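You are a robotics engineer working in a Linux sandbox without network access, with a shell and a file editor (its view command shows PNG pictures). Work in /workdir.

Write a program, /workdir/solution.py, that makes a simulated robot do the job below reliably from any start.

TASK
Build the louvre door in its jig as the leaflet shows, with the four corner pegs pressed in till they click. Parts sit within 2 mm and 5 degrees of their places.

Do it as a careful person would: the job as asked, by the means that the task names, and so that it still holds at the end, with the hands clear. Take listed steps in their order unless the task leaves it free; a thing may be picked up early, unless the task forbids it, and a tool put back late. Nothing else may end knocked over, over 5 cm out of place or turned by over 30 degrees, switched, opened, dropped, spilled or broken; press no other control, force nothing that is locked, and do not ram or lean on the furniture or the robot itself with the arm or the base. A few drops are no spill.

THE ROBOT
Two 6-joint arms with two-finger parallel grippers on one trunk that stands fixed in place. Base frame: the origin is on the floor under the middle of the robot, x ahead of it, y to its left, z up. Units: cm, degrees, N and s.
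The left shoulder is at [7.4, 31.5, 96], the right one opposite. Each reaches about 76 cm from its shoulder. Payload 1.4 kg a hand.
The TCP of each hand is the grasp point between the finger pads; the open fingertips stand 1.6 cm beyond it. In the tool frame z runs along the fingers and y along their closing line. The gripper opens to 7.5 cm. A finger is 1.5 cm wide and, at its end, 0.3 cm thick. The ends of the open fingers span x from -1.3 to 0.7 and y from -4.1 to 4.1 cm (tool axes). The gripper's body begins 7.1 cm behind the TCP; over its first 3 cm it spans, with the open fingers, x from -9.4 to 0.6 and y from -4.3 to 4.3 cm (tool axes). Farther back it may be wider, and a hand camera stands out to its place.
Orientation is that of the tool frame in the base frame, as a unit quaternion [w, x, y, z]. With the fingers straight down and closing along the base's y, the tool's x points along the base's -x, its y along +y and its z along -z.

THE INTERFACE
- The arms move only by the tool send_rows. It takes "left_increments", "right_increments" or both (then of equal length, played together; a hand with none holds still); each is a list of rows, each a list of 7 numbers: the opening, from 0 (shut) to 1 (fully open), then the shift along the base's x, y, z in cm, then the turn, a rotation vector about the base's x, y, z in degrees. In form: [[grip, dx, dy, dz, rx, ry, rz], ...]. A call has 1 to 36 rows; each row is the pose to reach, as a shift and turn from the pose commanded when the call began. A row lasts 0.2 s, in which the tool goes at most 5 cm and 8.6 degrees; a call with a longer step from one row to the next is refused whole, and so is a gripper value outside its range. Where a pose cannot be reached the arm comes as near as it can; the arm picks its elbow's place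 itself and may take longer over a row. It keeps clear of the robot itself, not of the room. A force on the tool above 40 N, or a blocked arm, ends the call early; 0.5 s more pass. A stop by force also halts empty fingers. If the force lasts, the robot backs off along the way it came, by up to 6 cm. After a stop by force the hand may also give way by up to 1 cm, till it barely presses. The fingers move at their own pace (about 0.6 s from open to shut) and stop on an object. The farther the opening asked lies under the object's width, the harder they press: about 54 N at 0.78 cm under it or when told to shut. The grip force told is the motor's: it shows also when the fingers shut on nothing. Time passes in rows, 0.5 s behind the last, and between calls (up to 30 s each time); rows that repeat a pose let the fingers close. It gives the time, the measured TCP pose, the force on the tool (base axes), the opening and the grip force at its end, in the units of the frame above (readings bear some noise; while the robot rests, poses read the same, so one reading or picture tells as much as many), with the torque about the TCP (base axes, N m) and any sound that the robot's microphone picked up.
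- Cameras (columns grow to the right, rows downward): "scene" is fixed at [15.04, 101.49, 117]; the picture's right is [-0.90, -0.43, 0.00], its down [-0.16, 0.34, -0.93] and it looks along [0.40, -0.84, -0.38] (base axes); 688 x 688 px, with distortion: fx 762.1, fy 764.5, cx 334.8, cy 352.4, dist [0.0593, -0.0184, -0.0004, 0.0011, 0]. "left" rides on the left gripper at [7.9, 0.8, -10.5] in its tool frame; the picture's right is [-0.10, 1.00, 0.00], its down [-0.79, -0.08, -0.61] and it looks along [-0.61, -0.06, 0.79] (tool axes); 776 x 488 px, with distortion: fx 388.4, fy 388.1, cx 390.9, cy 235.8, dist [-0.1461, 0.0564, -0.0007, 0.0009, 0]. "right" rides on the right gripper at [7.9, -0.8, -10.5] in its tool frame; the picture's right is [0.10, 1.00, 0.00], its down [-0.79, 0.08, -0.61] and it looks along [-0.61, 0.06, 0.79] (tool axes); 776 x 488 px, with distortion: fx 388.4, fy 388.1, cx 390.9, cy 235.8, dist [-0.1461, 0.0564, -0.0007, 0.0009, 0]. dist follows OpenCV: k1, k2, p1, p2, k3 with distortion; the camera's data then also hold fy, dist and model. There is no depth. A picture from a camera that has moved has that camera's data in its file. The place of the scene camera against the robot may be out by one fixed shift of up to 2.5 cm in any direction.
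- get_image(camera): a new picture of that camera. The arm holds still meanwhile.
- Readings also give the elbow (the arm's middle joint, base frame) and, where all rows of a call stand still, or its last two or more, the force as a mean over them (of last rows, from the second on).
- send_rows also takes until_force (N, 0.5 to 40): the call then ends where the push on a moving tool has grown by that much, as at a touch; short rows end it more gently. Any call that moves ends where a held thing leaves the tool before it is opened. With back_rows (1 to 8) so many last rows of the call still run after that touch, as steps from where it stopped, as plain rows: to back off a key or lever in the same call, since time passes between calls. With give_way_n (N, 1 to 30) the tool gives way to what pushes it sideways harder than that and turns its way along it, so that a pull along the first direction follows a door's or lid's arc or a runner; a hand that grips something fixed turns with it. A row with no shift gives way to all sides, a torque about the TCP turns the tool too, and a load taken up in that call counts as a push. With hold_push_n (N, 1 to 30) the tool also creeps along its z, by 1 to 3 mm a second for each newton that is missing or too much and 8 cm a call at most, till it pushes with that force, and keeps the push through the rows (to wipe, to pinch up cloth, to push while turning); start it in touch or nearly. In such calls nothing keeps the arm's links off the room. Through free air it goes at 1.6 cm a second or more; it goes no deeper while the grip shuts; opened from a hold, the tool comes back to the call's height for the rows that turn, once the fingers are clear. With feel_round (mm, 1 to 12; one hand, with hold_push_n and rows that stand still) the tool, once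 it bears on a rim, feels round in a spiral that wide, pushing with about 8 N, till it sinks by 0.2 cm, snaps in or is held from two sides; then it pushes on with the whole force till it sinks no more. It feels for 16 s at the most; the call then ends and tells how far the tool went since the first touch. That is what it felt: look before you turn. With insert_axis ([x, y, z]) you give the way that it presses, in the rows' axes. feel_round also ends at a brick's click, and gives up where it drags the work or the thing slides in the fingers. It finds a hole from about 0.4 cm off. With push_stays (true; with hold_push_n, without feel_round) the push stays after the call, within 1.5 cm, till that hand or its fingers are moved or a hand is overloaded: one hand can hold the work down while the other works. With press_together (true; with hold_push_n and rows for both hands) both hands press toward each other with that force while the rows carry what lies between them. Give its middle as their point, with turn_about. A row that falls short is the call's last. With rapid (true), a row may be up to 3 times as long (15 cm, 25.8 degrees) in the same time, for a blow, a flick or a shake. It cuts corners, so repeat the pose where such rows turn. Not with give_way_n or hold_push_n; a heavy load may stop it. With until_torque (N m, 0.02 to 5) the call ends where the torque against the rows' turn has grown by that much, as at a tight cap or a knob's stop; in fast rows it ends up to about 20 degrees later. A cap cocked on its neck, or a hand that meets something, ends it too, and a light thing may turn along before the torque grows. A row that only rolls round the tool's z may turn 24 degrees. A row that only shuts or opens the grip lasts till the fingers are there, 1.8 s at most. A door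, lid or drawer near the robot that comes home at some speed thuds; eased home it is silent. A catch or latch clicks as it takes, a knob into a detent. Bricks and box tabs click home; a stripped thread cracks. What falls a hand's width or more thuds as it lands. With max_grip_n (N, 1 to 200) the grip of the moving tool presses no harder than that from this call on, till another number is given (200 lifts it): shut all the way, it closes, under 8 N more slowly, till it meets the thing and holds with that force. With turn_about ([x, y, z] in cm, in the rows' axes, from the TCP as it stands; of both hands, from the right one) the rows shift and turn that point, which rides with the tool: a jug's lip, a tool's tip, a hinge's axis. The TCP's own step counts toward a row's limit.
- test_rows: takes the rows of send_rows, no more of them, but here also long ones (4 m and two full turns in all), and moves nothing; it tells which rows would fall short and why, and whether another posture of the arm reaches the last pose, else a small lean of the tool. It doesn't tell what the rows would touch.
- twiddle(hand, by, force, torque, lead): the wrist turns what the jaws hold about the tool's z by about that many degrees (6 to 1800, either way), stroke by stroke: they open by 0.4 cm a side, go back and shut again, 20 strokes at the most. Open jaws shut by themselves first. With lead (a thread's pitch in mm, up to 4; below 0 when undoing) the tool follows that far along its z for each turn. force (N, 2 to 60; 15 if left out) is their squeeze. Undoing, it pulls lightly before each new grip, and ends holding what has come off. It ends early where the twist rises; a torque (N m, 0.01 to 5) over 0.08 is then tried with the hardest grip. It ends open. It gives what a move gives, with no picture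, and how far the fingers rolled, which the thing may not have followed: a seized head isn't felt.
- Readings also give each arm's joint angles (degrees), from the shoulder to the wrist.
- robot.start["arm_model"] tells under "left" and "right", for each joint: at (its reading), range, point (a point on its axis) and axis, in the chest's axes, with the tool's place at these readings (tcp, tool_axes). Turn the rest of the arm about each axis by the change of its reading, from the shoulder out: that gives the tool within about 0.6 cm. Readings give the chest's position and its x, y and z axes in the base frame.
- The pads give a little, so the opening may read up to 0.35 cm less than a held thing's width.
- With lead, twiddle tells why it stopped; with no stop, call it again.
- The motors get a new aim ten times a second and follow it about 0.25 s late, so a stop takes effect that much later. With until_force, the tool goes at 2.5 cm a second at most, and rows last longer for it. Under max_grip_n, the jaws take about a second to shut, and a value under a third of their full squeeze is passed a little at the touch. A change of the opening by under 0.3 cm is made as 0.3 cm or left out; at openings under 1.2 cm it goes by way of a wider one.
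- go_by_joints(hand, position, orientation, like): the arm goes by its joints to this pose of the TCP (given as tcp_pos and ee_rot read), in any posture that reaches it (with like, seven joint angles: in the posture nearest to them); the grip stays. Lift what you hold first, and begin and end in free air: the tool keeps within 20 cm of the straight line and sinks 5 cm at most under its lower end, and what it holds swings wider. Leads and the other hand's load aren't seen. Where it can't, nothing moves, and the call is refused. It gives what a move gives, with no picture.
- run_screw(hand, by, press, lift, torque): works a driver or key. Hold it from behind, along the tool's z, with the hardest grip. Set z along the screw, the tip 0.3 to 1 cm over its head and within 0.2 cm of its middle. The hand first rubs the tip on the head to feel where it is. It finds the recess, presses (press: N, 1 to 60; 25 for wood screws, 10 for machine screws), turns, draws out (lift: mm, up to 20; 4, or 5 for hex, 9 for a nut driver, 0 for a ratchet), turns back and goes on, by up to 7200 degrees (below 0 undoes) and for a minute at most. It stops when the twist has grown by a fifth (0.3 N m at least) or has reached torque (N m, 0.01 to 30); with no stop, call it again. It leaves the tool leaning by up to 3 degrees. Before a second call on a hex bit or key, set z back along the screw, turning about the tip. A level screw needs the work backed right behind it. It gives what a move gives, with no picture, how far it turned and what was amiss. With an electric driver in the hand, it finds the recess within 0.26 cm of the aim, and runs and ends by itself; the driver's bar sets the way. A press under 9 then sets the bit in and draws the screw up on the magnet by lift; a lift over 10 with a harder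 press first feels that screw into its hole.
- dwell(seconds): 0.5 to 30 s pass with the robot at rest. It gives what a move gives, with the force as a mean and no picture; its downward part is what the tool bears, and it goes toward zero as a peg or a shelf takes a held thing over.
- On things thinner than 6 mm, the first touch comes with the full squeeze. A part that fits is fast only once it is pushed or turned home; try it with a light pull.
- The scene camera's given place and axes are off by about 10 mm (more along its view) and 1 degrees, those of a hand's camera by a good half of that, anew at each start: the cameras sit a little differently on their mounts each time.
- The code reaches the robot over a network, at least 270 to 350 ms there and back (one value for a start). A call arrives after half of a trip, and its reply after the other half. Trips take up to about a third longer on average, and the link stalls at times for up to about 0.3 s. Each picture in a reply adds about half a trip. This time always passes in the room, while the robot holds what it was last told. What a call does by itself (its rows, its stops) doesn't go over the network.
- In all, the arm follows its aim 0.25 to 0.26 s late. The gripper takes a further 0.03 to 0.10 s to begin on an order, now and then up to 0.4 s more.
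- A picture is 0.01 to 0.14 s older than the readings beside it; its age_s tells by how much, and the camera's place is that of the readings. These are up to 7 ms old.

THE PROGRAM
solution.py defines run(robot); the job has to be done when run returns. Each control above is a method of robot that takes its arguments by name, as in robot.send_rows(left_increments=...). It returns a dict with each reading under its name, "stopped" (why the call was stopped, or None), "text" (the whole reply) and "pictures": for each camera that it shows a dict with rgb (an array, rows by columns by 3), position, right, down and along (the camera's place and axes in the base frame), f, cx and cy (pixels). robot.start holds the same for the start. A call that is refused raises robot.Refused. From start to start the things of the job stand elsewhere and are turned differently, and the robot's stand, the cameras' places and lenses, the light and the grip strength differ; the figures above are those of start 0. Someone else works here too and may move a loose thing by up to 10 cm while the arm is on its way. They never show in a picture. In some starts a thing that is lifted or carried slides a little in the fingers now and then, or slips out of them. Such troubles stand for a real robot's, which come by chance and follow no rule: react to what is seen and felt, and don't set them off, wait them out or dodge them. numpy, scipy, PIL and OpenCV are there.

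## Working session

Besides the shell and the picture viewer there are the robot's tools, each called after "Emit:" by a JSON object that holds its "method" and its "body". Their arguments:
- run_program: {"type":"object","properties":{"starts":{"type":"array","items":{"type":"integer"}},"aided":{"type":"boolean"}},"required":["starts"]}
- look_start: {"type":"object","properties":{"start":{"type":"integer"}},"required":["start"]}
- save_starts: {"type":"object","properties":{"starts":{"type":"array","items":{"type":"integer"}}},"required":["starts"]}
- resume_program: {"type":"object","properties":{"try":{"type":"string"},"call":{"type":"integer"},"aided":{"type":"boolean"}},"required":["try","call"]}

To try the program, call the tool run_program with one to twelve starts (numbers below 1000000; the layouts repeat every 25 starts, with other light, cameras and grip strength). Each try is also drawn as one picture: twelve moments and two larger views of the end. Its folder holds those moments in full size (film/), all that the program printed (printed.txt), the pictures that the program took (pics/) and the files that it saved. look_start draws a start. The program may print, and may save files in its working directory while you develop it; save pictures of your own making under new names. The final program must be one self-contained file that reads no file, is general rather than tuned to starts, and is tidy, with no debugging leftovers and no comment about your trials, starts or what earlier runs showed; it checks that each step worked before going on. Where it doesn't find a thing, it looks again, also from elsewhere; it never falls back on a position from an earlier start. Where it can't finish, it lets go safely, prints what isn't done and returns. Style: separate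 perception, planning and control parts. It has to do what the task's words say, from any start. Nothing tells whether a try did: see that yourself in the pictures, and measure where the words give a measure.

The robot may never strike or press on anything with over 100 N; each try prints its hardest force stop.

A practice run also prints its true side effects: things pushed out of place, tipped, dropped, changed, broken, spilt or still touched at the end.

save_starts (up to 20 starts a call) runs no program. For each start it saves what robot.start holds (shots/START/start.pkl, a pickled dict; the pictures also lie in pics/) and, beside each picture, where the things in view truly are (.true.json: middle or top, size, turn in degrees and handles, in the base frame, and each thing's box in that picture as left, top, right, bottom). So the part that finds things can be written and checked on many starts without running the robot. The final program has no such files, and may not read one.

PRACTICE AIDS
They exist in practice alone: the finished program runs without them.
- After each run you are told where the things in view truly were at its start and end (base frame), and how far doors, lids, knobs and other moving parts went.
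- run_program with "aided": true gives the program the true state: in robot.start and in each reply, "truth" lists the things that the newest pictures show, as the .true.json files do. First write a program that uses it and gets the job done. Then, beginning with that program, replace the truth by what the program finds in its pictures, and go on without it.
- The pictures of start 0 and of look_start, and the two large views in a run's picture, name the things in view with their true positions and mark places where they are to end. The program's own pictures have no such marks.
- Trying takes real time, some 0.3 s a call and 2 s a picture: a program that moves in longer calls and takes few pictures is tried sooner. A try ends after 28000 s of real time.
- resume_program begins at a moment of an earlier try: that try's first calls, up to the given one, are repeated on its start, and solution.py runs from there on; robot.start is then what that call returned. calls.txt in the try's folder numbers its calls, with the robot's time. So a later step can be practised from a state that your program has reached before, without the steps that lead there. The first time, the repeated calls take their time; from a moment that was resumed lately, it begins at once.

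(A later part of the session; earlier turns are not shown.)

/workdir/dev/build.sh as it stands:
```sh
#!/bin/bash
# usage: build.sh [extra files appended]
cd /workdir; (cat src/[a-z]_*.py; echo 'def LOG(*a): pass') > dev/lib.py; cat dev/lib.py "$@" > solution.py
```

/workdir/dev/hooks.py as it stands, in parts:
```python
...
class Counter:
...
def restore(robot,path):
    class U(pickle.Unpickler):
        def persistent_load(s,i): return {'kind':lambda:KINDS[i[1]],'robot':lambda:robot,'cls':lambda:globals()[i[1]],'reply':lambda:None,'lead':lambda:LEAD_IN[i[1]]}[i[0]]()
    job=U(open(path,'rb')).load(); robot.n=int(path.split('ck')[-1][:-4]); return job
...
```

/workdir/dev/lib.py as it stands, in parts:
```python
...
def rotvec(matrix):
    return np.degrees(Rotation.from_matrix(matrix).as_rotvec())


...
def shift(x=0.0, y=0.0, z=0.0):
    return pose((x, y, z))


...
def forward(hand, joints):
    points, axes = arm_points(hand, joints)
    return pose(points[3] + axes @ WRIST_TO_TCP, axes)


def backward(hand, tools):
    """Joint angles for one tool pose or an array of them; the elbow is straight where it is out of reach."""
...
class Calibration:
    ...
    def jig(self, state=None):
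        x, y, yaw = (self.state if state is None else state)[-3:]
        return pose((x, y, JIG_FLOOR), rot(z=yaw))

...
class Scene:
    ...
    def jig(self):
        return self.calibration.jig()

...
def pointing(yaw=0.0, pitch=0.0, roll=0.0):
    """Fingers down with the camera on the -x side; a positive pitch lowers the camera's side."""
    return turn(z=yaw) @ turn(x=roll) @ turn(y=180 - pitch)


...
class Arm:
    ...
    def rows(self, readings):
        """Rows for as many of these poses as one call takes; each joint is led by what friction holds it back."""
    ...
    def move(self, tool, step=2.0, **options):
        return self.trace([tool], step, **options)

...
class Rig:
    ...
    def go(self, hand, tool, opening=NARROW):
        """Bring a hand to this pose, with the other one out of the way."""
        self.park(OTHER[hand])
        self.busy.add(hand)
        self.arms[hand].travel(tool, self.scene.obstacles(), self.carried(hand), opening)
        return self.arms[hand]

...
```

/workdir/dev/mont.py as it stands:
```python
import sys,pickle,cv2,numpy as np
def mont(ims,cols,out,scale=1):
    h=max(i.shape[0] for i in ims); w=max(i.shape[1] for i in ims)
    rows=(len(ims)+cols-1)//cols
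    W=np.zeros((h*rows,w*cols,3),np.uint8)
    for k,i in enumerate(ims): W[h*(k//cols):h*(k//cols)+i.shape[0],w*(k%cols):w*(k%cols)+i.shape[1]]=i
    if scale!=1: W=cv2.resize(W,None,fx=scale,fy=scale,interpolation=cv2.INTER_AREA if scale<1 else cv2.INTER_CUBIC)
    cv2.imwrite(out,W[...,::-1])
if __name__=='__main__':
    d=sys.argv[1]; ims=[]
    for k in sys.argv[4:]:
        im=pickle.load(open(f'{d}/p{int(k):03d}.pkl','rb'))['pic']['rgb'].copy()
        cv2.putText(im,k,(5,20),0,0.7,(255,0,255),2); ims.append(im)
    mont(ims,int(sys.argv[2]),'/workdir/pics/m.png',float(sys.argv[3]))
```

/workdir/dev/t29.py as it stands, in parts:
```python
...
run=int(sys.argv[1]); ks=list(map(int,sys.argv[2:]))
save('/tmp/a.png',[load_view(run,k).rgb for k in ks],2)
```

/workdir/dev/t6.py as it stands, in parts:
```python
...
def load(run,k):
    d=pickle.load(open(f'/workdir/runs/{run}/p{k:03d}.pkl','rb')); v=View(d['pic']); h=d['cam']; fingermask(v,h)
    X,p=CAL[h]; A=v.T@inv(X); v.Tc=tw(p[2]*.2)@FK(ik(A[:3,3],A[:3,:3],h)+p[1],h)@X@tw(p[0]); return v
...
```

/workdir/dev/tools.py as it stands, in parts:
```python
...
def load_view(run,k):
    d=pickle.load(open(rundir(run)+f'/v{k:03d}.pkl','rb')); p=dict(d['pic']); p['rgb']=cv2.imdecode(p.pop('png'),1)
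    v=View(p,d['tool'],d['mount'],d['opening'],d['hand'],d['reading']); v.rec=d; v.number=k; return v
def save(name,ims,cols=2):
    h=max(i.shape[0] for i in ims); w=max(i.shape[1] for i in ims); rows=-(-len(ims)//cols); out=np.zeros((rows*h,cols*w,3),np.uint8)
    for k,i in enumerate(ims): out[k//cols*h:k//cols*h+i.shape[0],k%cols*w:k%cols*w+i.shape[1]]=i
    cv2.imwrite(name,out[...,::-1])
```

```bash
cd /workdir; cat > dev/lg.sh <<'E'
#!/bin/bash
# brief log: lg.sh RUN START [from call] [to call] [extra pattern to hide]
awk -v a=${3:-0} -v b=${4:-99999} '{n=substr($1,2)+0; if(n>=a&&n<=b) print}' /workdir/runs/$(printf %03d $1)_start$2/log.txt | grep -v "${5:-station\|above\|at grip\|door v\|CHECK\|held v\|found slat\|found cover\|found rail\|stile \[}" | sed 's/np.float64//g; s/array//g; s/  */ /g' | cut -c1-170
E
chmod +x dev/lg.sh; dev/lg.sh 22 45
```

```text
[6] find jig [(130, 0.43, [40.1, 12.8]), (55, 0.54, [37.6, -23.6]), (79, 0.37, [69.4, 21.4])]
[9] find jig [(190, 0.91, [37.3, 9.0]), (128, 0.35, [39.6, -24.7]), (60, 0.21, [42.0, -7.1])]
[48] found tray [ 37.65 -36.05 75.33] yaw 2 tilt 0 share 0.96
[48] found peg [ 53.06 -30.28 75.38] yaw 16 tilt 2 share 0.77
[48] found peg [ 37.65 -41.67 74.72] yaw 173 tilt 0 share 0.61
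[48] found peg [ 24.36 -33.95 75.17] yaw 5 tilt 7 share 0.62
[48] found peg [ 21.35 -41.67 74.65] yaw 150 tilt 1 share 0.57
[57] == left stile left cost 0.9 to seat [ 36.94 -11.27 76.24] roll 0 held [-2.5 -0. 1.84] [-0.98 0. 0.17]
[59] part v26 (84, 0.92, ([-0.13, 0.1 , 0.15, -0.09, -0.15, -0.09]))
[80] RESULT left stile v29 (78, 0.86, ([-0.02, -0. , 0.03, -0.25, 0.01, -0.04]), (0.05))
[80] == right stile right cost 0.3 to seat [ 37.24 -17.79 76.28] roll 0 held [-2.47 0. 1.15] [-1. -0. -0.09]
[83] part v30 (95, 0.92, ([-0.04, 0.14, -0.01, 0.05, 0.09, 0.03]))
[102] RESULT right stile v33 (100, 0.97, ([-0.03, 0.01, 0.04, -0. , 0.03, 0.1 ]), (0.05))
[102] == far rail right cost 1.8 to rest [ 37.46 -30.79 76.28] roll 0 held [-4.46 -0. 0.97] [-1. -0. -0.09]
[104] part v34 (93, 0.99, ([ 0.25, -0.14, 0.11, -0.12, -0.17, -0.14]))
[119] laid v38 (93, 1.0, ([ 0.11, -0.2 , 0.05, -0. , -0.21, -0.04]))
[119] == far rail left cost 0.4 to seat [35.94 5.33 78.24] roll 0 held [-4.46 -0. 0.97] [-1. 0. -0.09]
[122] part v39 (55, 1.0, ([-0.02, 0.04, 0.06, 0. , 0.01, 0.02]))
[146] RESULT far rail v42 (54, 0.96, ([-0.03, -0.02, -0.08, 0.05, -0.02, 0.04]), (-0.07))
[146] == near rail right cost 0.4 to seat [ 37.3 -24.37 76.24] roll 0 held [-4.5 0. 1.3] [-1. -0. 0.]
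[149] part v43 (92, 0.99, ([ 0.17, 0.04, 0.06, 0.04, -0.1 , 0.01]))
[170] RESULT near rail v46 (84, 1.0, ([-0.01, 0.04, -0.02, 0.04, -0.02, 0.06]), (-0.01))
[170] == far left peg right cost 8.3 to seat [ 37.65 -41.67 74.72] roll 0 held [-0.34 -0. 1.9 ] [ 0.71 -0. -0.71]
[172] part v47 (38, 0.64, ([-0.18, 0.36, 0.13, 0.33, 0.14, -0.03]))
[190] RESULT far left peg v50 (18, 0.56, ([-0.3 , 3.39, 19.04, 0.05, 0.59, -0.1 ]), (-0.3))
[197] press 1.5 [ 0.45 0.27 -0.31] [0.3, 0.2, 4.2]
[198] press 2.2 [ 0.48 0.34 -0.52] [3.4, 1.3, 6.5]
[199] press 2.9 [ 0.48 0.35 -0.67] [0.6, 0.6, 9.1]
[200] press 3.6 [ 0.52 0.36 -0.76] [-0.9, -0.7, 10.8]
[201] press 4.3 [ 0.57 0.36 -0.82] [-0.3, -2.1, 11.8]
[202] press 5.0 [ 1. 0.47 -0.88] [0.8, -0.2, 12.6]
[203] press 5.7 [ 1.47 0.84 -1.89] [-2.7, -1.0, 12.3]
[204] press 6.4 [ 1.45 0.87 -1.94] [-3.2, -2.1, 13.8]
[205] press 7.1 [ 1.5 0.76 -1.99] [-3.6, -2.1, 16.8]
[207] RESULT far left peg v52 (27, 0.73, ([-1.22, 3.37, 19.1 , 0.05, 0.21, -0.89]), (-0.31))
[211] press 1.5 [0.47 0.3 0.17] [-0.2, 0.0, 5.8]
[212] press 2.2 [0.46 0.34 0.09] [-2.5, -1.0, 9.3]
[213] press 2.9 [0.41 0.43 0.01] [-0.3, -0.7, 12.6]
[214] press 3.6 [0.48 0.39 0.01] [-1.0, -0.8, 14.6]
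[215] press 4.3 [ 0.5 0.43 -0.02] [-1.9, -3.7, 15.6]
[216] press 5.0 [ 0.94 0.68 -0.06] [-3.0, -1.5, 11.0]
[217] press 5.7 [ 1.33 0.97 -1.04] [-2.2, -1.6, 15.7]
[218] press 6.4 [ 1.34 0.96 -1.08] [-2.7, -2.8, 18.3]
[219] press 7.1 [ 1.34 1.01 -1.15] [-3.7, -3.5, 19.4]
[221] RESULT far left peg v54 (24, 0.69, ([-1.23, 3.37, 19.08, 0.05, 0.86, -1.61]), (-0.29))
[226] press 1.5 [0.44 0.34 0.15] [0.9, 0.9, 8.6]
[227] press 2.2 [0.43 0.34 0.11] [-2.7, -1.8, 9.8]
[228] press 2.9 [0.44 0.36 0.07] [-1.5, 0.2, 12.0]
[229] press 3.6 [0.45 0.36 0.02] [-2.2, -2.3, 14.3]
[230] press 4.3 [ 0.47 0.39 -0.02] [-2.2, -1.9, 16.0]
[231] press 5.0 [ 0.64 0.55 -0.1 ] [-2.0, -2.3, 14.5]
[232] STOP 232 stopped in row 2 (right hand): the force on the tool passed its limit at 50 N (the readings are from after the stop); the commanded pose is now the me
[232] press 5.7 [ 1.46 1.14 -0.57] [0.7, 0.0, 1.2]
[234] RESULT far left peg v56 (23, 0.66, ([-1.26, 3.37, 19.07, 0.06, 1.63, -2.23]), (-0.26))
[242] press 1.5 [0.47 0.3 0.17] [0.8, -0.6, 8.0]
[243] press 2.2 [0.43 0.39 0.06] [-2.9, -2.2, 10.4]
[244] press 2.9 [0.51 0.34 0.05] [-1.5, -0.8, 10.9]
[245] press 3.6 [0.56 0.29 0.03] [1.1, 0.3, 12.5]
[246] press 4.3 [ 0.48 0.39 -0.06] [-4.4, -3.6, 14.0]
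[247] press 5.0 [ 1.26 0.88 -0.98] [-2.1, -2.8, 14.1]
[248] press 5.7 [ 1.32 0.82 -1.03] [-4.4, -1.9, 14.5]
[249] press 6.4 [ 1.26 0.92 -1.06] [-4.6, -3.6, 16.3]
[250] press 7.1 [ 1.25 0.95 -1.1 ] [-5.8, -3.5, 17.8]
[252] RESULT far left peg v58 (23, 0.66, ([-1.36, 3.37, 19.07, 0.07, 1.84, -1.98]), (-0.28))
[256] press 1.5 [0.51 0.35 0.25] [0.9, 0.6, 7.8]
[257] press 2.2 [0.55 0.32 0.22] [0.5, 0.3, 8.6]
[258] press 2.9 [0.53 0.36 0.09] [-0.7, -1.8, 12.6]
[259] press 3.6 [0.54 0.38 0.04] [-0.9, -2.0, 13.2]
[260] press 4.3 [ 0.55 0.37 -0. ] [-1.7, -2.1, 16.1]
[261] press 5.0 [ 0.58 0.37 -0.05] [-2.6, -2.6, 18.6]
[262] press 5.7 [ 1.27 0.9 -0.98] [-5.4, -2.8, 32.4]
[263] press 6.4 [ 1.3 0.93 -0.99] [-2.4, -2.2, 18.6]
[264] press 7.1 [ 1.32 0.91 -1.03] [-5.4, -2.8, 20.0]
[266] RESULT far left peg v60 (23, 0.66, ([-1.33, 3.38, 19.06, 0.07, 2.23, -2.03]), (-0.26))
[272] press 1.5 [0.34 0.18 0.12] [-0.7, 0.3, 8.2]
[273] press 2.2 [0.32 0.17 0.05] [0.5, -0.1, 11.1]
[274] press 2.9 [0.31 0.22 0.02] [0.1, -0.4, 13.3]
[275] press 3.6 [ 0.31 0.22 -0.01] [-1.0, -0.8, 14.6]
[276] press 4.3 [ 0.35 0.25 -0.07] [-2.0, -1.7, 17.0]
[277] NOTE 277 heard snap
[277] press 5.0 [ 0.51 0.33 -0.33] [-2.3, -2.5, 15.6]
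[279] RESULT far left peg v62 (23, 0.7, ([-1.62, 3.37, 19.07, 0.06, 2.8 , -3.17]), (-0.24))
[279] == far right peg right cost 20.1 to rest [ 53.06 -30.28 75.38] roll 0 held [-0.08 0. 1.43] [-0.91 0. 0.42]
[281] part v63 (47, 0.81, ([ 0.09, -0.08, 0.13, -0.06, -0.06, -0. ]))
[296] laid v67 (51, 0.86, ([-0.03, 0.08, 0.05, 0. , -0.14, 0.27]))
[296] == far right peg left cost 10.0 to seat [44.95 9. 77.35] roll 0 held [-0.34 0. 1.9 ] [-0.71 0. 0.71]
[299] part v68 (49, 0.83, ([-0.06, 0.04, 0.06, -0. , -0.02, 0.01]))
[320] RESULT far right peg v71 (19, 0.59, ([ 0.54, -12.48, -14.84, -0.15, 0.02, -0.61]), (-0.3))
[327] press 1.5 [ 0.08 0.05 -0.23] [1.0, -0.5, 7.3]
[328] press 2.2 [ 0.06 0.03 -0.26] [2.4, -0.6, 9.1]
[329] press 2.9 [ 0.1 0.01 -0.72] [1.0, 0.5, 8.7]
[330] press 3.6 [ 0.1 0.03 -1. ] [-0.2, -0.1, 9.4]
[331] NOTE 331 heard snap
[331] press 4.3 [ 0.17 0.02 -1.2 ] [-1.4, 0.2, 11.2]
[333] RESULT far right peg v73 (24, 0.67, ([ 1.57, -12.51, -14.84, -0.15, -0.09, -0.25]), (-0.33))
[333] TROUBLE there is no peg in reach
[333] TROUBLE there is no peg in reach
[333] TROUBLE there is no peg in reach
[333] TROUBLE there is no peg in reach
[333] TROUBLE there is no peg in reach
[333] FAILED there is no peg in reach
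```

```bash
cd /workdir; dev/lg.sh 22 46 | grep -v "TROUBLE"; dev/lg.sh 22 38 0 9999 "station\|above\|at grip\|door v\|CHECK\|held v\|found slat\|found cover\|found rail\|stile \[\|haul\|TROUBLE"| cut -c1-150
```

```text
[6] find jig [(226, 0.82, [41.9, 13.8]), (71, 0.39, [44.8, -15.3]), (100, 0.4, [39.4, 5.4])]
[44] found tray [ 41.54 -29.37 75.3 ] yaw 0 tilt 0 share 0.98
[44] found peg [ 44.16 -36.13 75.01] yaw 99 tilt 1 share 0.74
[44] found peg [ 59.87 -20.98 74.68] yaw 164 tilt 0 share 0.57
[44] found peg [ 39.16 -32.31 74.72] yaw 17 tilt 2 share 0.52
[53] == left stile left cost 0.6 to seat [41.35 -4.72 76.25] roll 0 held [-2.51 -0. 1.57] [-1. 0. 0.09]
[55] part v25 (89, 0.93, ([ 0.1 , -0.02, 0.3 , -0.24, -0.07, -0. ]))
[76] RESULT left stile v28 (89, 0.93, ([-0.04, -0.01, 0.05, -0.37, 0.24, -0.03]), (0.12))
[76] == right stile right cost 1.4 to seat [ 41.41 -11.12 76.27] roll 0 held [-2.45 -0. 2.11] [-0.97 -0. 0.26]
[79] part v29 (82, 0.89, ([ 0.03, 0.04, 0.04, -0.02, -0.1 , -0.07]))
[101] RESULT right stile v32 (75, 0.86, ([-0. , -0.01, 0.03, -0.23, -0.1 , -0.06]), (0.06))
[101] == far rail right cost 3.2 to rest [ 41.49 -24.16 76.18] roll 0 held [-4.38 0. 2.62] [-0.97 -0. 0.26]
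[103] part v33 (75, 1.0, ([ 0.11, -0.01, 0.11, -0.02, -0.11, -0.12]))
[119] laid v37 (77, 0.95, ([-0.24, -0.25, 0.03, 0.01, -0.06, -0.11]))
[119] == far rail left cost 0.7 to seat [40.96 10.77 78.25] roll 0 held [-4.4 0. 0.65] [-0.98 -0. -0.17]
[122] part v38 (62, 1.0, ([-0.02, -0.04, 0.08, -0.03, -0.02, -0.03]))
[146] RESULT far rail v41 (63, 0.98, ([-0.03, -0.01, -0.05, -0.01, -0.23, -0.03]), (-0.01))
[146] == near rail right cost 1.2 to seat [ 41.43 -17.74 76.19] roll 0 held [-4.47 -0. 2.19] [-0.98 -0. 0.17]
[149] part v42 (82, 1.0, ([ 0.03, 0.12, 0.09, 0.08, -0.07, 0.1 ]))
[173] RESULT near rail v45 (80, 1.0, ([ 0.03, 0.02, -0.07, -0.15, -0.15, -0.07]), (-0.04))
[173] FAILED there is no peg in reach
[6] find jig [(210, 0.71, [51.9, 7.3]), (92, 0.29, [54.9, 0.4]), (70, 0.54, [50.0, -23.4])]
[44] found tray [ 51.67 -40.8 75.09] yaw 0 tilt 1 share 0.89
[44] found peg [ 33.49 -37.39 74.32] yaw 86 tilt 0 share 0.65
[44] found peg [ 38.89 -40.78 74.65] yaw 111 tilt 3 share 0.70
[44] found peg [ 79.43 -16.11 74.99] yaw 97 tilt 9 share 0.53
[44] found peg [ 48.51 -46.16 74.26] yaw 5 tilt 2 share 0.51
[53] jig [52.07 4.24] 0.4 miss 10.9
[75] find jig [(207, 0.85, [42.1, 5.3]), (76, 0.27, [44.1, -20.9]), (41, 0.35, [39.0, 28.9]), (207, 0.85, [42.1, 5.3])]
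[75] jig [42.1 5.22] 4.0 miss 2.6
[94] find jig [(194, 0.82, [42.0, 4.3]), (88, 0.28, [43.8, -19.5]), (44, 0.39, [39.0, 28.1]), (194, 0.82, [42.0, 4.3])]
[94] jig [41.97 4.31] 2.5 miss 1.4
[108] find jig [(186, 0.81, [41.7, 4.4]), (66, 0.55, [49.2, -26.4]), (43, 0.2, [46.3, -11.2]), (188, 0.81, [41.7, 4.4])]
[108] jig [41.71 4.33] 1.7 miss 0.9
[108] == left stile right cost 1.9 to rest [ 51.79 -16.15 76. ] roll 0 held [-2.5 0. 1.3] [-1. -0. 0.]
[110] part v31 (87, 0.93, ([-0.12, 0.12, -0.05, 0.01, 0.17, -0.01]))
[125] laid v35 (91, 0.94, ([ 0.17, 0.51, -0.07, 0.09, -0.45, 0.35]))
[125] == left stile left cost 0.4 to seat [40.22 1.17 78.14] roll 0 held [-2.47 -0. 1.15] [-1. 0. -0.09]
[128] part v36 (84, 0.92, ([0.27, 0.2 , 0.09, 0.02, 0.13, 0.11]))
[148] RESULT left stile v39 (86, 0.95, ([-0. , -0. , 0.01, -0.21, 0.02, -0.01]), (0.02))
[148] == right stile right cost 0.4 to seat [ 51.85 -22.65 75.83] roll 0 held [-2.47 -0. 1.15] [-1. 0. -0.09]
[151] part v40 (94, 0.96, ([-0.18, 0.22, 0.1 , 0.13, 0.25, -0.01]))
[170] RESULT right stile v43 (94, 0.96, ([-0. , 0. , -0.02, 0.26, -0.05, 0.02]), (0.0))
[170] == far rail right cost 3.7 to rest [ 51.77 -29.24 75.77] roll 0 held [-4.46 -0. 0.97] [-1. 0. -0.09]
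[172] part v44 (71, 0.99, ([-0.42, -0.12, 0.12, -0.01, 0.21, -0.44]))
[190] laid v48 (65, 1.0, ([-0.12, -0.32, -0.02, 0.03, -0.06, -0.05]))
[190] == far rail left cost 2.2 to seat [39.62 0.09 78.13] roll 0 held [-4.26 -0. 3.05] [-0.94 0. 0.34]
[193] part v49 (81, 1.0, ([ 0.28, 0.16, 0.15, 0.04, -0.12, 0.21]))
[215] RESULT far rail v52 (74, 1.0, ([ 0.07, 0.01, -0.04, 0.16, -0.27, -0.04]), (0.02))
[215] == near rail right cost 0.4 to seat [ 51.82 -35.68 75.72] roll 0 held [-4.46 -0. 0.97] [-1. 0. -0.09]
[218] part v53 (67, 1.0, ([-0.56, -0.2 , 0.19, -0.12, 0.19, -0.46]))
[238] RESULT near rail v56 (81, 1.0, ([ 0.01, -0. , -0.06, -0.09, -0.13, -0.08]), (-0.03))
[238] FAILED there is no peg in reach
```

```bash
cd /workdir; dev/lg.sh 22 42 | grep -v "TROUBLE" | cut -c1-130 | head -60
```

```text
[6] find jig [(75, 0.31, [37.7, 24.3]), (90, 0.32, [62.0, 14.2]), (56, 0.29, [37.7, -4.2])]
[9] find jig [(147, 0.88, [33.7, 13.1]), (99, 0.44, [36.8, 11.3]), (129, 0.35, [34.8, -20.7])]
[48] found tray [ 31.4 -31.42 75.27] yaw 2 tilt 0 share 0.97
[48] found peg [ 46.25 -20.36 75.48] yaw 71 tilt 0 share 0.80
[48] found peg [ 41.82 -35.21 74.64] yaw -4 tilt 1 share 0.73
[48] found peg [ 35.01 -36.78 74.46] yaw -2 tilt 0 share 0.67
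[48] found peg [ 24.89 -34.7 74.92] yaw 123 tilt 6 share 0.55
[57] jig [31.19 13.7 ] -0.2 miss 5.5
[66] haul 0.0 [ 1.3 0.02 -0.01] [0. 0. 0.] [-0.9, -0.1, 0.9]
[67] haul 0.1 [ 2.6 -0. -0. ] [ 0. -0.08 0.05] [-5.8, -0.4, 0.9]
[68] haul 0.2 [ 3.9 -0.06 0.03] [ 0. -0.13 0.07] [-7.2, 0.0, 1.3]
[69] haul 0.4 [ 5.2 -0.09 0.04] [ 0. -0.09 0.05] [-8.1, 0.7, 1.9]
[70] haul 0.7 [ 6.5 -0.11 0.06] [ 0. -0.08 0.05] [-9.6, 0.4, 2.7]
[71] haul 1.3 [ 7.8 -0.06 0.07] [-0. 0.04 0.05] [-10.9, 0.2, 2.5]
[72] haul 2.1 [8.9 0.07 0.08] [-0. 0.18 0.04] [-14.9, -0.5, 3.2]
[78] find jig [(176, 0.81, [33.2, 14.1]), (89, 0.45, [30.3, -16.1]), (60, 0.24, [33.9, -3.4]), (181, 0.83, [33.2, 14.1])]
[78] jig [33.2 14.08] -3.8 miss 4.5
[86] haul 0.0 [ 1.28 0.21 -0.02] [0. 0. 0.] [-1.1, 0.8, -0.4]
[87] haul 0.2 [ 2.58 0.31 -0.04] [ 0.03 -0.18 -0.01] [-6.2, 0.7, 0.0]
[88] haul 0.3 [ 3.88 0.44 -0.06] [ 0.02 -0.15 0. ] [-7.7, 1.1, 1.6]
[89] haul 0.6 [ 5.18 0.55 -0.1 ] [ 0.03 -0.16 -0.03] [-9.4, 1.5, 1.2]
[90] haul 1.0 [ 6.44 0.86 -0.29] [-0.03 0.15 -0.3 ] [-10.7, -0.1, 2.5]
[91] NOTE 91 left hand out of reach, approached as far as the arm can row 3 (row 3: the arm can't take that pose from this posture
[94] NOTE 94 left hand out of reach, approached as far as the arm can row 3 (row 3: the arm can't take that pose from this posture
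[96] find jig [(187, 0.85, [33.5, 14.2]), (53, 0.48, [31.5, 38.3]), (105, 0.44, [30.6, -16.0]), (187, 0.85, [33.5, 14.2])]
[96] jig [33.52 14.26] -2.9 miss 4.0
[105] haul 0.0 [ 1.3 0.07 -0.03] [0. 0. 0.] [0.9, 0.4, 2.1]
[106] haul 0.2 [ 2.6 0.02 -0.03] [ 0.01 -0.19 0.04] [-8.2, 3.5, -0.1]
[107] haul 0.4 [ 3.91 -0.02 -0.03] [ 0.01 -0.19 0.06] [-11.0, 2.9, -0.8]
[108] haul 0.6 [ 5.21 -0.06 -0.03] [ 0.01 -0.17 0.04] [-9.7, 2.9, 1.8]
[109] haul 1.3 [ 6.28 0.14 -0.29] [-0.02 0.24 -0.39] [-11.0, 2.4, 3.0]
[110] NOTE 110 left hand out of reach, approached as far as the arm can row 2 (row 2: the arm can't take that pose from this postu
[113] NOTE 113 left hand out of reach, approached as far as the arm can row 2 (row 2: the arm can't take that pose from this postu
[115] find jig [(177, 0.82, [33.7, 14.4]), (101, 0.43, [30.6, -16.0]), (48, 0.44, [31.4, 38.4]), (178, 0.83, [33.7, 14.4])]
[115] jig [33.7 14.38] -2.2 miss 3.7
[124] haul 0.0 [ 1.3 -0.05 -0.03] [0. 0. 0.] [1.0, -0.3, 0.3]
[125] haul 0.2 [ 2.59 -0.25 -0.04] [-0.01 -0.23 0.03] [-5.0, 1.5, 1.0]
[126] haul 0.4 [ 3.89 -0.43 -0.05] [-0.01 -0.22 0.03] [-7.9, 2.1, 1.6]
[127] haul 0.7 [ 5.18 -0.57 -0.1 ] [-0.01 -0.14 -0.03] [-11.8, 4.7, 1.8]
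[128] haul 1.4 [ 5.95 -0.46 -0.4 ] [-0. 0.24 -0.48] [-6.5, 0.3, 3.4]
[129] NOTE 129 left hand out of reach, approached as far as the arm can row 1 (row 1: the arm can't take that pose from this postu
[132] NOTE 132 left hand out of reach, approached as far as the arm can row 2 (row 2: the arm can't take that pose from this postu
[133] STOP 133 stopped in row 4 (left hand): the held thing left the tool; the commanded pose is now the measured one
[133] jig [34.97 14.3 ] -2.7 miss 1.7
[133] jig [34.97 14.3 ] -2.7 miss 1.7
[133] jig [34.97 14.3 ] -2.7 miss 1.7
[133] jig [34.97 14.3 ] -2.7 miss 1.7
[133] FAILED the jig cannot be held anywhere
```

```bash
cd /workdir/dev; cat > t32.py <<'E'
from tools import *
run=(int(sys.argv[1]),int(sys.argv[2])); ks=list(map(int,sys.argv[3:]))
ims=[cv2.resize(load_view(run,k).rgb,None,fx=.66,fy=.66,interpolation=cv2.INTER_AREA) for k in ks]
for k,i in zip(ks,ims): cv2.putText(i,str(k),(5,20),0,.7,(255,0,255),2)
save('/tmp/a.png',ims,3)
E
python3 t32.py 22 46 13 14 15 16 17 18 19 20 29
```

```text
(no output)
```

View /tmp/a.png

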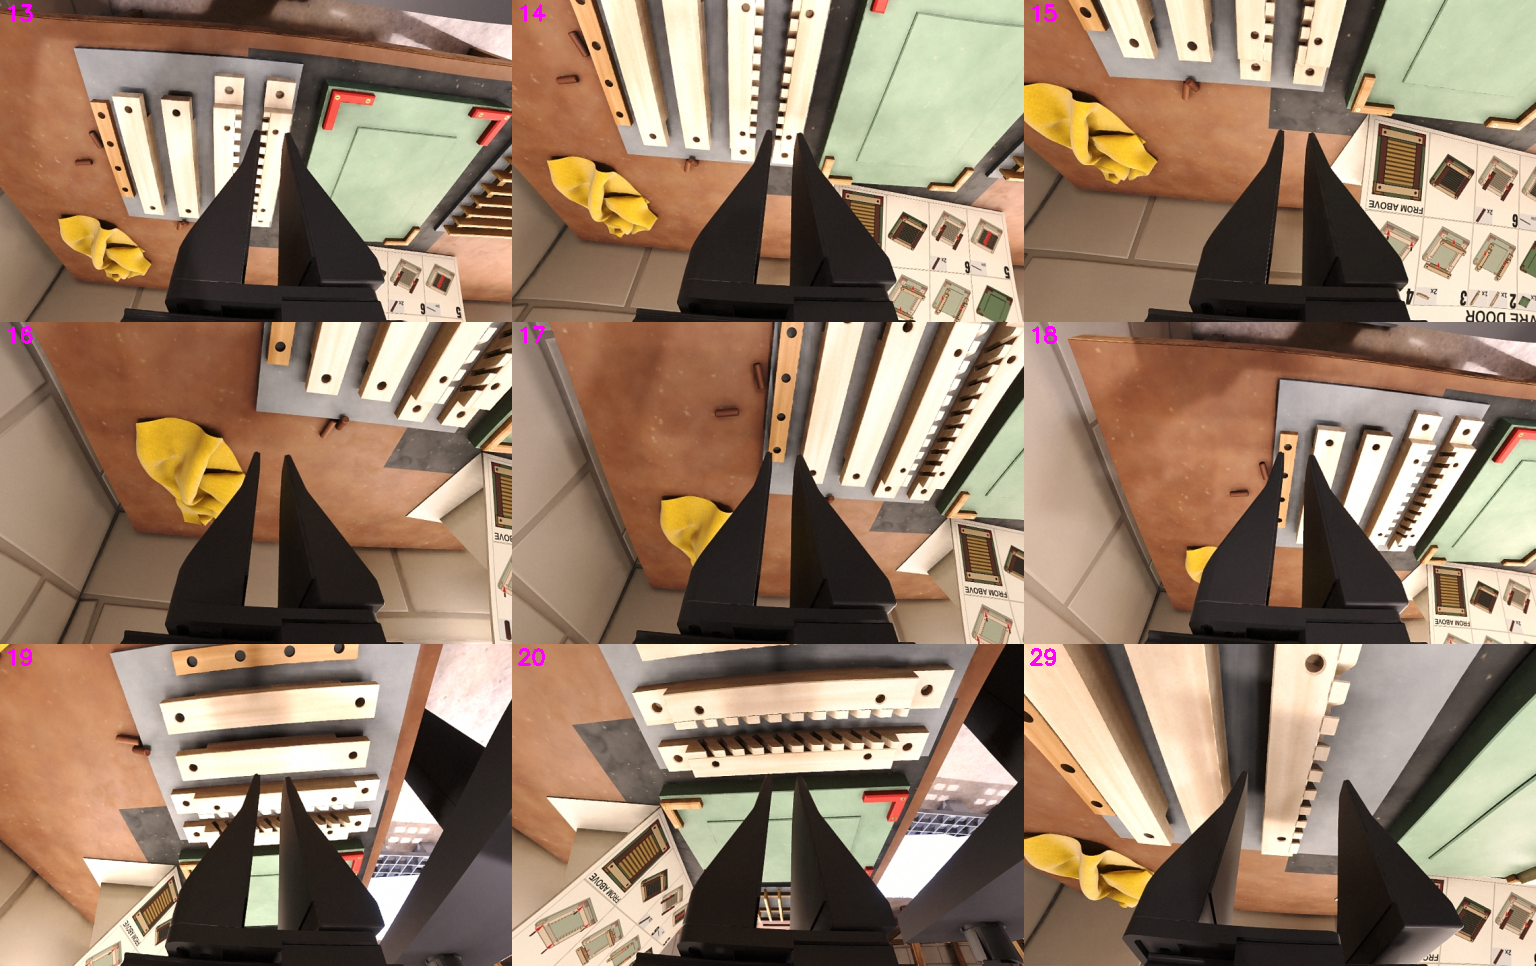

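```bash
cd /workdir; ls runs/022_start45/ck*; cat > dev/x9.py <<'E'
def run(robot):
    robot=Counter(robot); job=restore(robot,'/workdir/runs/022_start45/ck170.pkl'); sc=job.scene; out=[]
    for hand,x,y,yaw,pitch in (('right',12.7,-5,20,20),('right',-12.7,-3,90,5),('left',12.7,3,-90,5),('left',-12.7,3,0,5)):
        t=sc.jig@shift(x,y,2.8)@pointing(yaw,pitch)@shift(0,0,-1.6)
        arm=job.rig.go(hand,shift(z=1)@t,0); rows=[]
        for d in ((0,0,.6),(0,0,-1),(0,0,-3),(.8,0,-3),(0,.8,-3),(-.8,0,-4),(0,-.8,-4),(0,0,-2),(0,0,1)):
            arm.move(shift(*d)@t,step=.7); r=arm.reply
            rows.append((backward(hand,arm.aim)+arm.lead,backward(hand,arm.reading),r[hand+'_contact_force'],r[hand+'_torque']))
        out.append((hand,rows))
    pickle.dump(out,open('stiff.pkl','wb'))
E
dev/build.sh dev/hooks.py dev/x9.py
```

```text
runs/022_start45/ck102.pkl
runs/022_start45/ck146.pkl
runs/022_start45/ck170.pkl
runs/022_start45/ck279.pkl
runs/022_start45/ck333.pkl
runs/022_start45/ck57.pkl
runs/022_start45/ck80.pkl
```

Emit:
{"method": "resume_program", "body": {"try": "022_start45", "call": 170, "aided": true}}

```text
start 45: the program ran to its end; ended at 402 s after 41 calls; force stops 2, the hardest at 44 N; side effects: none; picture: runs/023_start45/film.png
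truly, at the start (base frame, cm): louvre jig middle [37.5, 9.0, 75.8], turned -90.0 degrees; left slotted stile middle [37.0, -11.1, 76.3], turned -88.0 degrees; lapped rail middle [37.4, -24.1, 76.3], turned 2.0 degrees; cover strip middle [38.7, 54.8, 76.0], turned -91.0 degrees; right slotted stile middle [37.2, -17.5, 76.3], turned -88.0 degrees; lapped rail middle [37.6, -30.5, 76.3], turned 2.0 degrees; cover strip middle [38.6, 49.0, 76.0], turned -91.0 degrees; louvre slat middle [24.3, 37.4, 76.4], turned -91.0 degrees; louvre slat middle [27.4, 37.3, 76.4], turned -91.0 degrees; louvre slat middle [30.5, 37.3, 76.4], turned -91.0 degrees; louvre slat middle [33.6, 37.2, 76.4], turned -91.0 degrees; louvre slat middle [36.7, 37.1, 76.4], turned -91.0 degrees; louvre slat middle [39.8, 37.0, 76.4], turned -91.0 degrees; louvre slat middle [42.9, 37.0, 76.4], turned -91.0 degrees; louvre slat middle [46.0, 36.9, 76.4], turned -91.0 degrees; louvre slat middle [49.1, 36.8, 76.4], turned -91.0 degrees
truly, at the end (base frame, cm): louvre jig middle [37.5, 9.0, 75.8], turned -90.0 degrees; left slotted stile middle [37.5, 18.7, 78.0], turned -90.0 degrees; lapped rail middle [24.8, 9.0, 78.0], turned 90.0 degrees; cover strip middle [38.7, 54.8, 76.0], turned -91.0 degrees; right slotted stile middle [37.5, -0.7, 78.0], turned -90.0 degrees; lapped rail middle [50.2, 9.1, 78.0], turned -90.0 degrees; cover strip middle [38.6, 49.0, 76.0], turned -91.0 degrees; louvre slat middle [24.3, 37.4, 76.4], turned -91.0 degrees; louvre slat middle [27.4, 37.3, 76.4], turned -91.0 degrees; louvre slat middle [30.5, 37.3, 76.4], turned -91.0 degrees; louvre slat middle [33.6, 37.2, 76.4], turned -91.0 degrees; louvre slat middle [36.7, 37.1, 76.4], turned -91.0 degrees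; louvre slat middle [39.8, 37.0, 76.4], turned -91.0 degrees; louvre slat middle [42.9, 37.0, 76.4], turned -91.0 degrees; louvre slat middle [46.0, 36.9, 76.4], turned -91.0 degrees; louvre slat middle [49.1, 36.8, 76.4], turned -91.0 degrees
```

```bash
cd /workdir/dev; cat > t33.py <<'E'
from tools import *
D=pickle.load(open('/workdir/runs/023_start45/stiff.pkl','rb')); X=[];Y=[]
for hand,rows in D:
    x=[];y=[]
    for aim,q,F,T in rows:
        t=forward(hand,q); J=np.stack([np.r_[((u:=forward(hand,q+e))-t)[:3,3]/100,np.radians(rotvec(u[:3,:3]@t[:3,:3].T))]/np.radians(.01) for e in np.eye(6)*.01],1)
        x.append(np.radians(aim-q)); y.append(-J.T@np.r_[F,T])
    x=np.array(x);y=np.array(y); X.append(x-x.mean(0));Y.append(y-y.mean(0))
    print(hand,(X[-1]*Y[-1]).sum(0)/(X[-1]**2).sum(0),np.degrees(x[2]-x[0]),rows[2][2])
X=np.vstack(X);Y=np.vstack(Y); K=(X*Y).sum(0)/(X*X).sum(0); print(K,(Y-K*X).std(0),Y.std(0))
E
python3 t33.py
```

```text
right [35.58 51.35 46.67 13.97  2.62 -3.7 ] [-0.11  2.52  2.56 -4.62 -0.18 -0.06] [-4.5, -3.3, 12.8]
right [67.06 80.27 99.08  6.91  6.08 12.57] [-0.03  2.66  2.   -4.51  0.07  0.05] [0.9, 2.2, 13.4]
left [62.46 61.38 57.36 24.19  6.9   1.46] [ 0.13  2.66  1.61 -3.52 -0.11  0.1 ] [-0.9, 0.3, 11.5]
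left [19.03 66.98 41.29  9.34 16.42  6.91] [-0.02  4.47  2.16 -6.8  -0.01 -0.14] [-2.5, 2.8, 25.5]
[53.58 66.68 52.81 11.07 10.28  5.27] [0.15 1.16 0.87 0.6  0.16 0.08] [0.31 2.21 1.3  0.76 0.18 0.08]
```

```bash
cd /workdir/dev; cat ../runs/023_start45/log.txt | cut -c1-100; cat >> t33.py <<'E'
for hand,rows in D[:3]:
    print(hand,rows[0][1])
    for aim,q,F,T in rows:
        t=forward(hand,q); J=np.stack([np.r_[((u:=forward(hand,q+e))-t)[:3,3]/100,np.radians(rotvec(u[:3,:3]@t[:3,:3].T))]/np.radians(.01) for e in np.eye(6)*.01],1)
        print(aim-q,-J.T@np.r_[F,T],F,T,t[:3,3])
E
python3 t33.py | tail -30
```

```text
[208]    STOP 208 stopped in row 3 (left hand): the force on the tool passed its limit at 42 N (the 
[209]    STOP 209 stopped in row 7 (left hand): the force on the tool passed its limit at 44 N (the 
right [38.35 64.48 43.33 51.92 94.74 18.54]
[-0.16  0.8  -0.86  0.6   0.18  0.31] [ 0.23  1.32  1.63  1.24 -0.04 -0.05] [4.4, 2.9, 1.2] [-0.02, 0.08, 0.02] [49.44  4.4  81.58]
[-0.2   1.87  0.26 -1.35  0.14  0.23] [-0.41  4.13  1.97 -0.08  0.15 -0.01] [-1.8, -0.5, 8.3] [-0.01, 0.05, 0.01] [49.35  4.48 81.41]
[-0.27  3.32  1.7  -4.02  0.    0.25] [-0.15  5.97  2.29 -0.79  0.05  0.07] [-4.5, -3.3, 12.8] [-0.02, 0.04, 0.02] [49.27  4.59 81.29]
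[-0.51  4.07  0.03 -3.88  0.04  0.19] [-0.4   3.04  0.16 -1.74  0.06  0.07] [-7.2, -4.7, 8.1] [-0.07, -0.02, -0.03] [49.53  4.39 81.29]
[ 0.31  3.41  0.43 -3.71 -0.05  0.91] [ 0.19  4.5   2.33  0.13 -0.07  0.02] [-0.2, -0.6, 8.8] [-0.09, 0.11, 0.0] [49.41  4.76 81.4 ]
[ 0.03  3.99  1.17 -2.67 -0.19  0.47] [ 0.    5.41  2.93  0.32 -0.02 -0.01] [-0.4, -0.3, 10.5] [-0.09, 0.1, -0.01] [49.35  4.68 81.35]
[-0.64  4.59  0.87 -2.61 -0.06  0.02] [-0.29  3.36  0.14 -1.76  0.1   0.11] [-7.5, -5.3, 8.9] [-0.03, 0.04, 0.02] [49.55  4.41 81.25]
[-0.09  3.08 -0.28 -1.07  0.23  0.39] [ 0.08  1.37 -0.14 -1.02  0.01  0.12] [-3.6, -3.2, 4.0] [-0.02, 0.07, 0.06] [49.46  4.63 81.41]
[-0.21  1.44 -0.24  0.07 -0.23  0.02] [-0.07 -0.29 -0.76 -0.79  0.03  0.06] [-2.8, -2.1, 0.2] [0.03, -0.02, 0.02] [49.68  4.61 83.6 ]
right [ 64.5   39.78  86.51  47.59  86.25 -24.49]
[-0.04  0.92 -0.11 -0.23 -0.2   0.15] [ 0.05  0.11 -0.32 -0.37 -0.05 -0.05] [-0.6, -1.3, 0.8] [-0.02, -0.03, -0.03] [24.22  6.49 82.25]
[-0.05  1.44  0.91 -1.77 -0.19  0.21] [-0.    2.17  1.17 -0.13 -0.05  0.01] [0.0, -0.1, 5.7] [-0.03, 0.01, 0.02] [24.24  6.62 81.43]
[-0.07  3.58  1.89 -4.74 -0.12  0.2 ] [-0.1   5.4   3.57  0.24 -0.1   0.05] [0.9, 2.2, 13.4] [-0.16, 0.04, 0.03] [24.17  6.65 81.32]
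[-0.72  3.98  0.82 -4.26 -0.06 -0.61] [-0.92  3.92  1.   -1.3   0.22 -0.15] [-3.9, -2.9, 11.9] [-0.1, -0.03, 0.03] [24.47  6.51 81.31]
[ 0.26  3.94  0.64 -4.73 -0.28  0.02] [ 0.19  3.96  1.02 -1.33 -0.19 -0.05] [-1.4, -4.0, 12.0] [-0.09, 0.02, 0.02] [24.18  6.7  81.28]
[ 0.23  4.4   1.81 -4.97 -1.26  0.24] [ 0.17  6.56  3.76 -0.2  -0.31  0.05] [0.6, 0.2, 17.1] [-0.16, 0.02, 0.01] [24.06  6.69 81.3 ]
[-0.77  4.42  1.93 -4.4  -1.02 -0.41] [-0.95  6.54  3.7  -0.23  0.12 -0.13] [-2.2, 1.1, 17.2] [-0.18, -0.04, -0.05] [24.35  6.5  81.29]
[-0.16  2.57 -0.01 -1.58 -0.78  0.14] [ 0.02  1.45  0.37 -0.47 -0.11 -0.02] [-0.7, -1.5, 4.4] [-0.05, -0.05, 0.0] [24.35  6.61 81.43]
[-0.21 -0.06 -0.28  0.35 -0.79  0.11] [-0.21  0.01  0.51  0.5   0.04  0.03] [0.4, 1.9, -0.7] [0.01, -0.05, 0.01] [24.42  6.47 82.49]
left [ 24.37  55.94  58.85  63.14  84.05 -59.76]
[-0.08  0.7  -0.06  0.31 -0.09 -0.19] [ 0.14  0.47  1.24  1.08 -0.04  0.19] [4.6, -1.5, -0.3] [0.0, 0.1, -0.01] [49.93 12.36 81.59]
[ 0.05  1.42  0.76 -0.87 -0.09 -0.16] [-0.2   2.79  1.6   0.11 -0.04  0.04] [0.5, -0.6, 5.9] [-0.02, 0.0, -0.02] [50.08 12.41 80.92]
[ 0.04  3.37  1.55 -3.21 -0.2  -0.09] [-0.07  5.07  2.42 -0.36 -0.25 -0.  ] [-0.9, 0.3, 11.5] [0.03, 0.0, -0.04] [50.11 12.43 80.83]
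[-0.45  3.59  0.62 -3.81 -0.3  -0.57] [-0.61  3.59  0.89 -1.22  0.03 -0.21] [-4.5, 0.4, 9.4] [0.03, 0.02, 0.0] [50.16 12.52 80.83]
[-0.88  2.85  1.5  -2.47 -0.33 -1.03] [-1.    4.53  2.83  0.39  0.11 -0.01] [1.1, -2.8, 9.4] [0.07, 0.04, 0.04] [50.14 12.57 80.89]
[ 0.08  3.69  2.03 -3.07 -0.6  -0.17] [ 0.03  4.8   2.41 -0.22 -0.26 -0.02] [-0.4, 0.2, 10.9] [0.04, 0.06, 0.01] [49.97 12.29 80.77]
[ 0.16  4.68  0.76 -3.97 -1.3  -0.15] [ 0.25  4.49  1.16 -1.43 -0.37 -0.2 ] [-4.6, 2.4, 11.7] [0.05, 0.01, 0.01] [49.98 12.18 80.76]
[-0.49  1.69  1.2  -1.57 -1.18 -0.56] [-0.49  3.25  2.27  0.57 -0.04  0.1 ] [2.1, -1.9, 6.3] [0.04, 0.0, -0.02] [50.12 12.44 80.9 ]
[-0.15 -0.09 -0.08  0.59 -0.87 -0.37] [-0.14 -0.21  0.39  0.59  0.03  0.09] [2.0, -1.1, -1.2] [0.02, -0.03, 0.0] [50.11 12.66 82.03]
```

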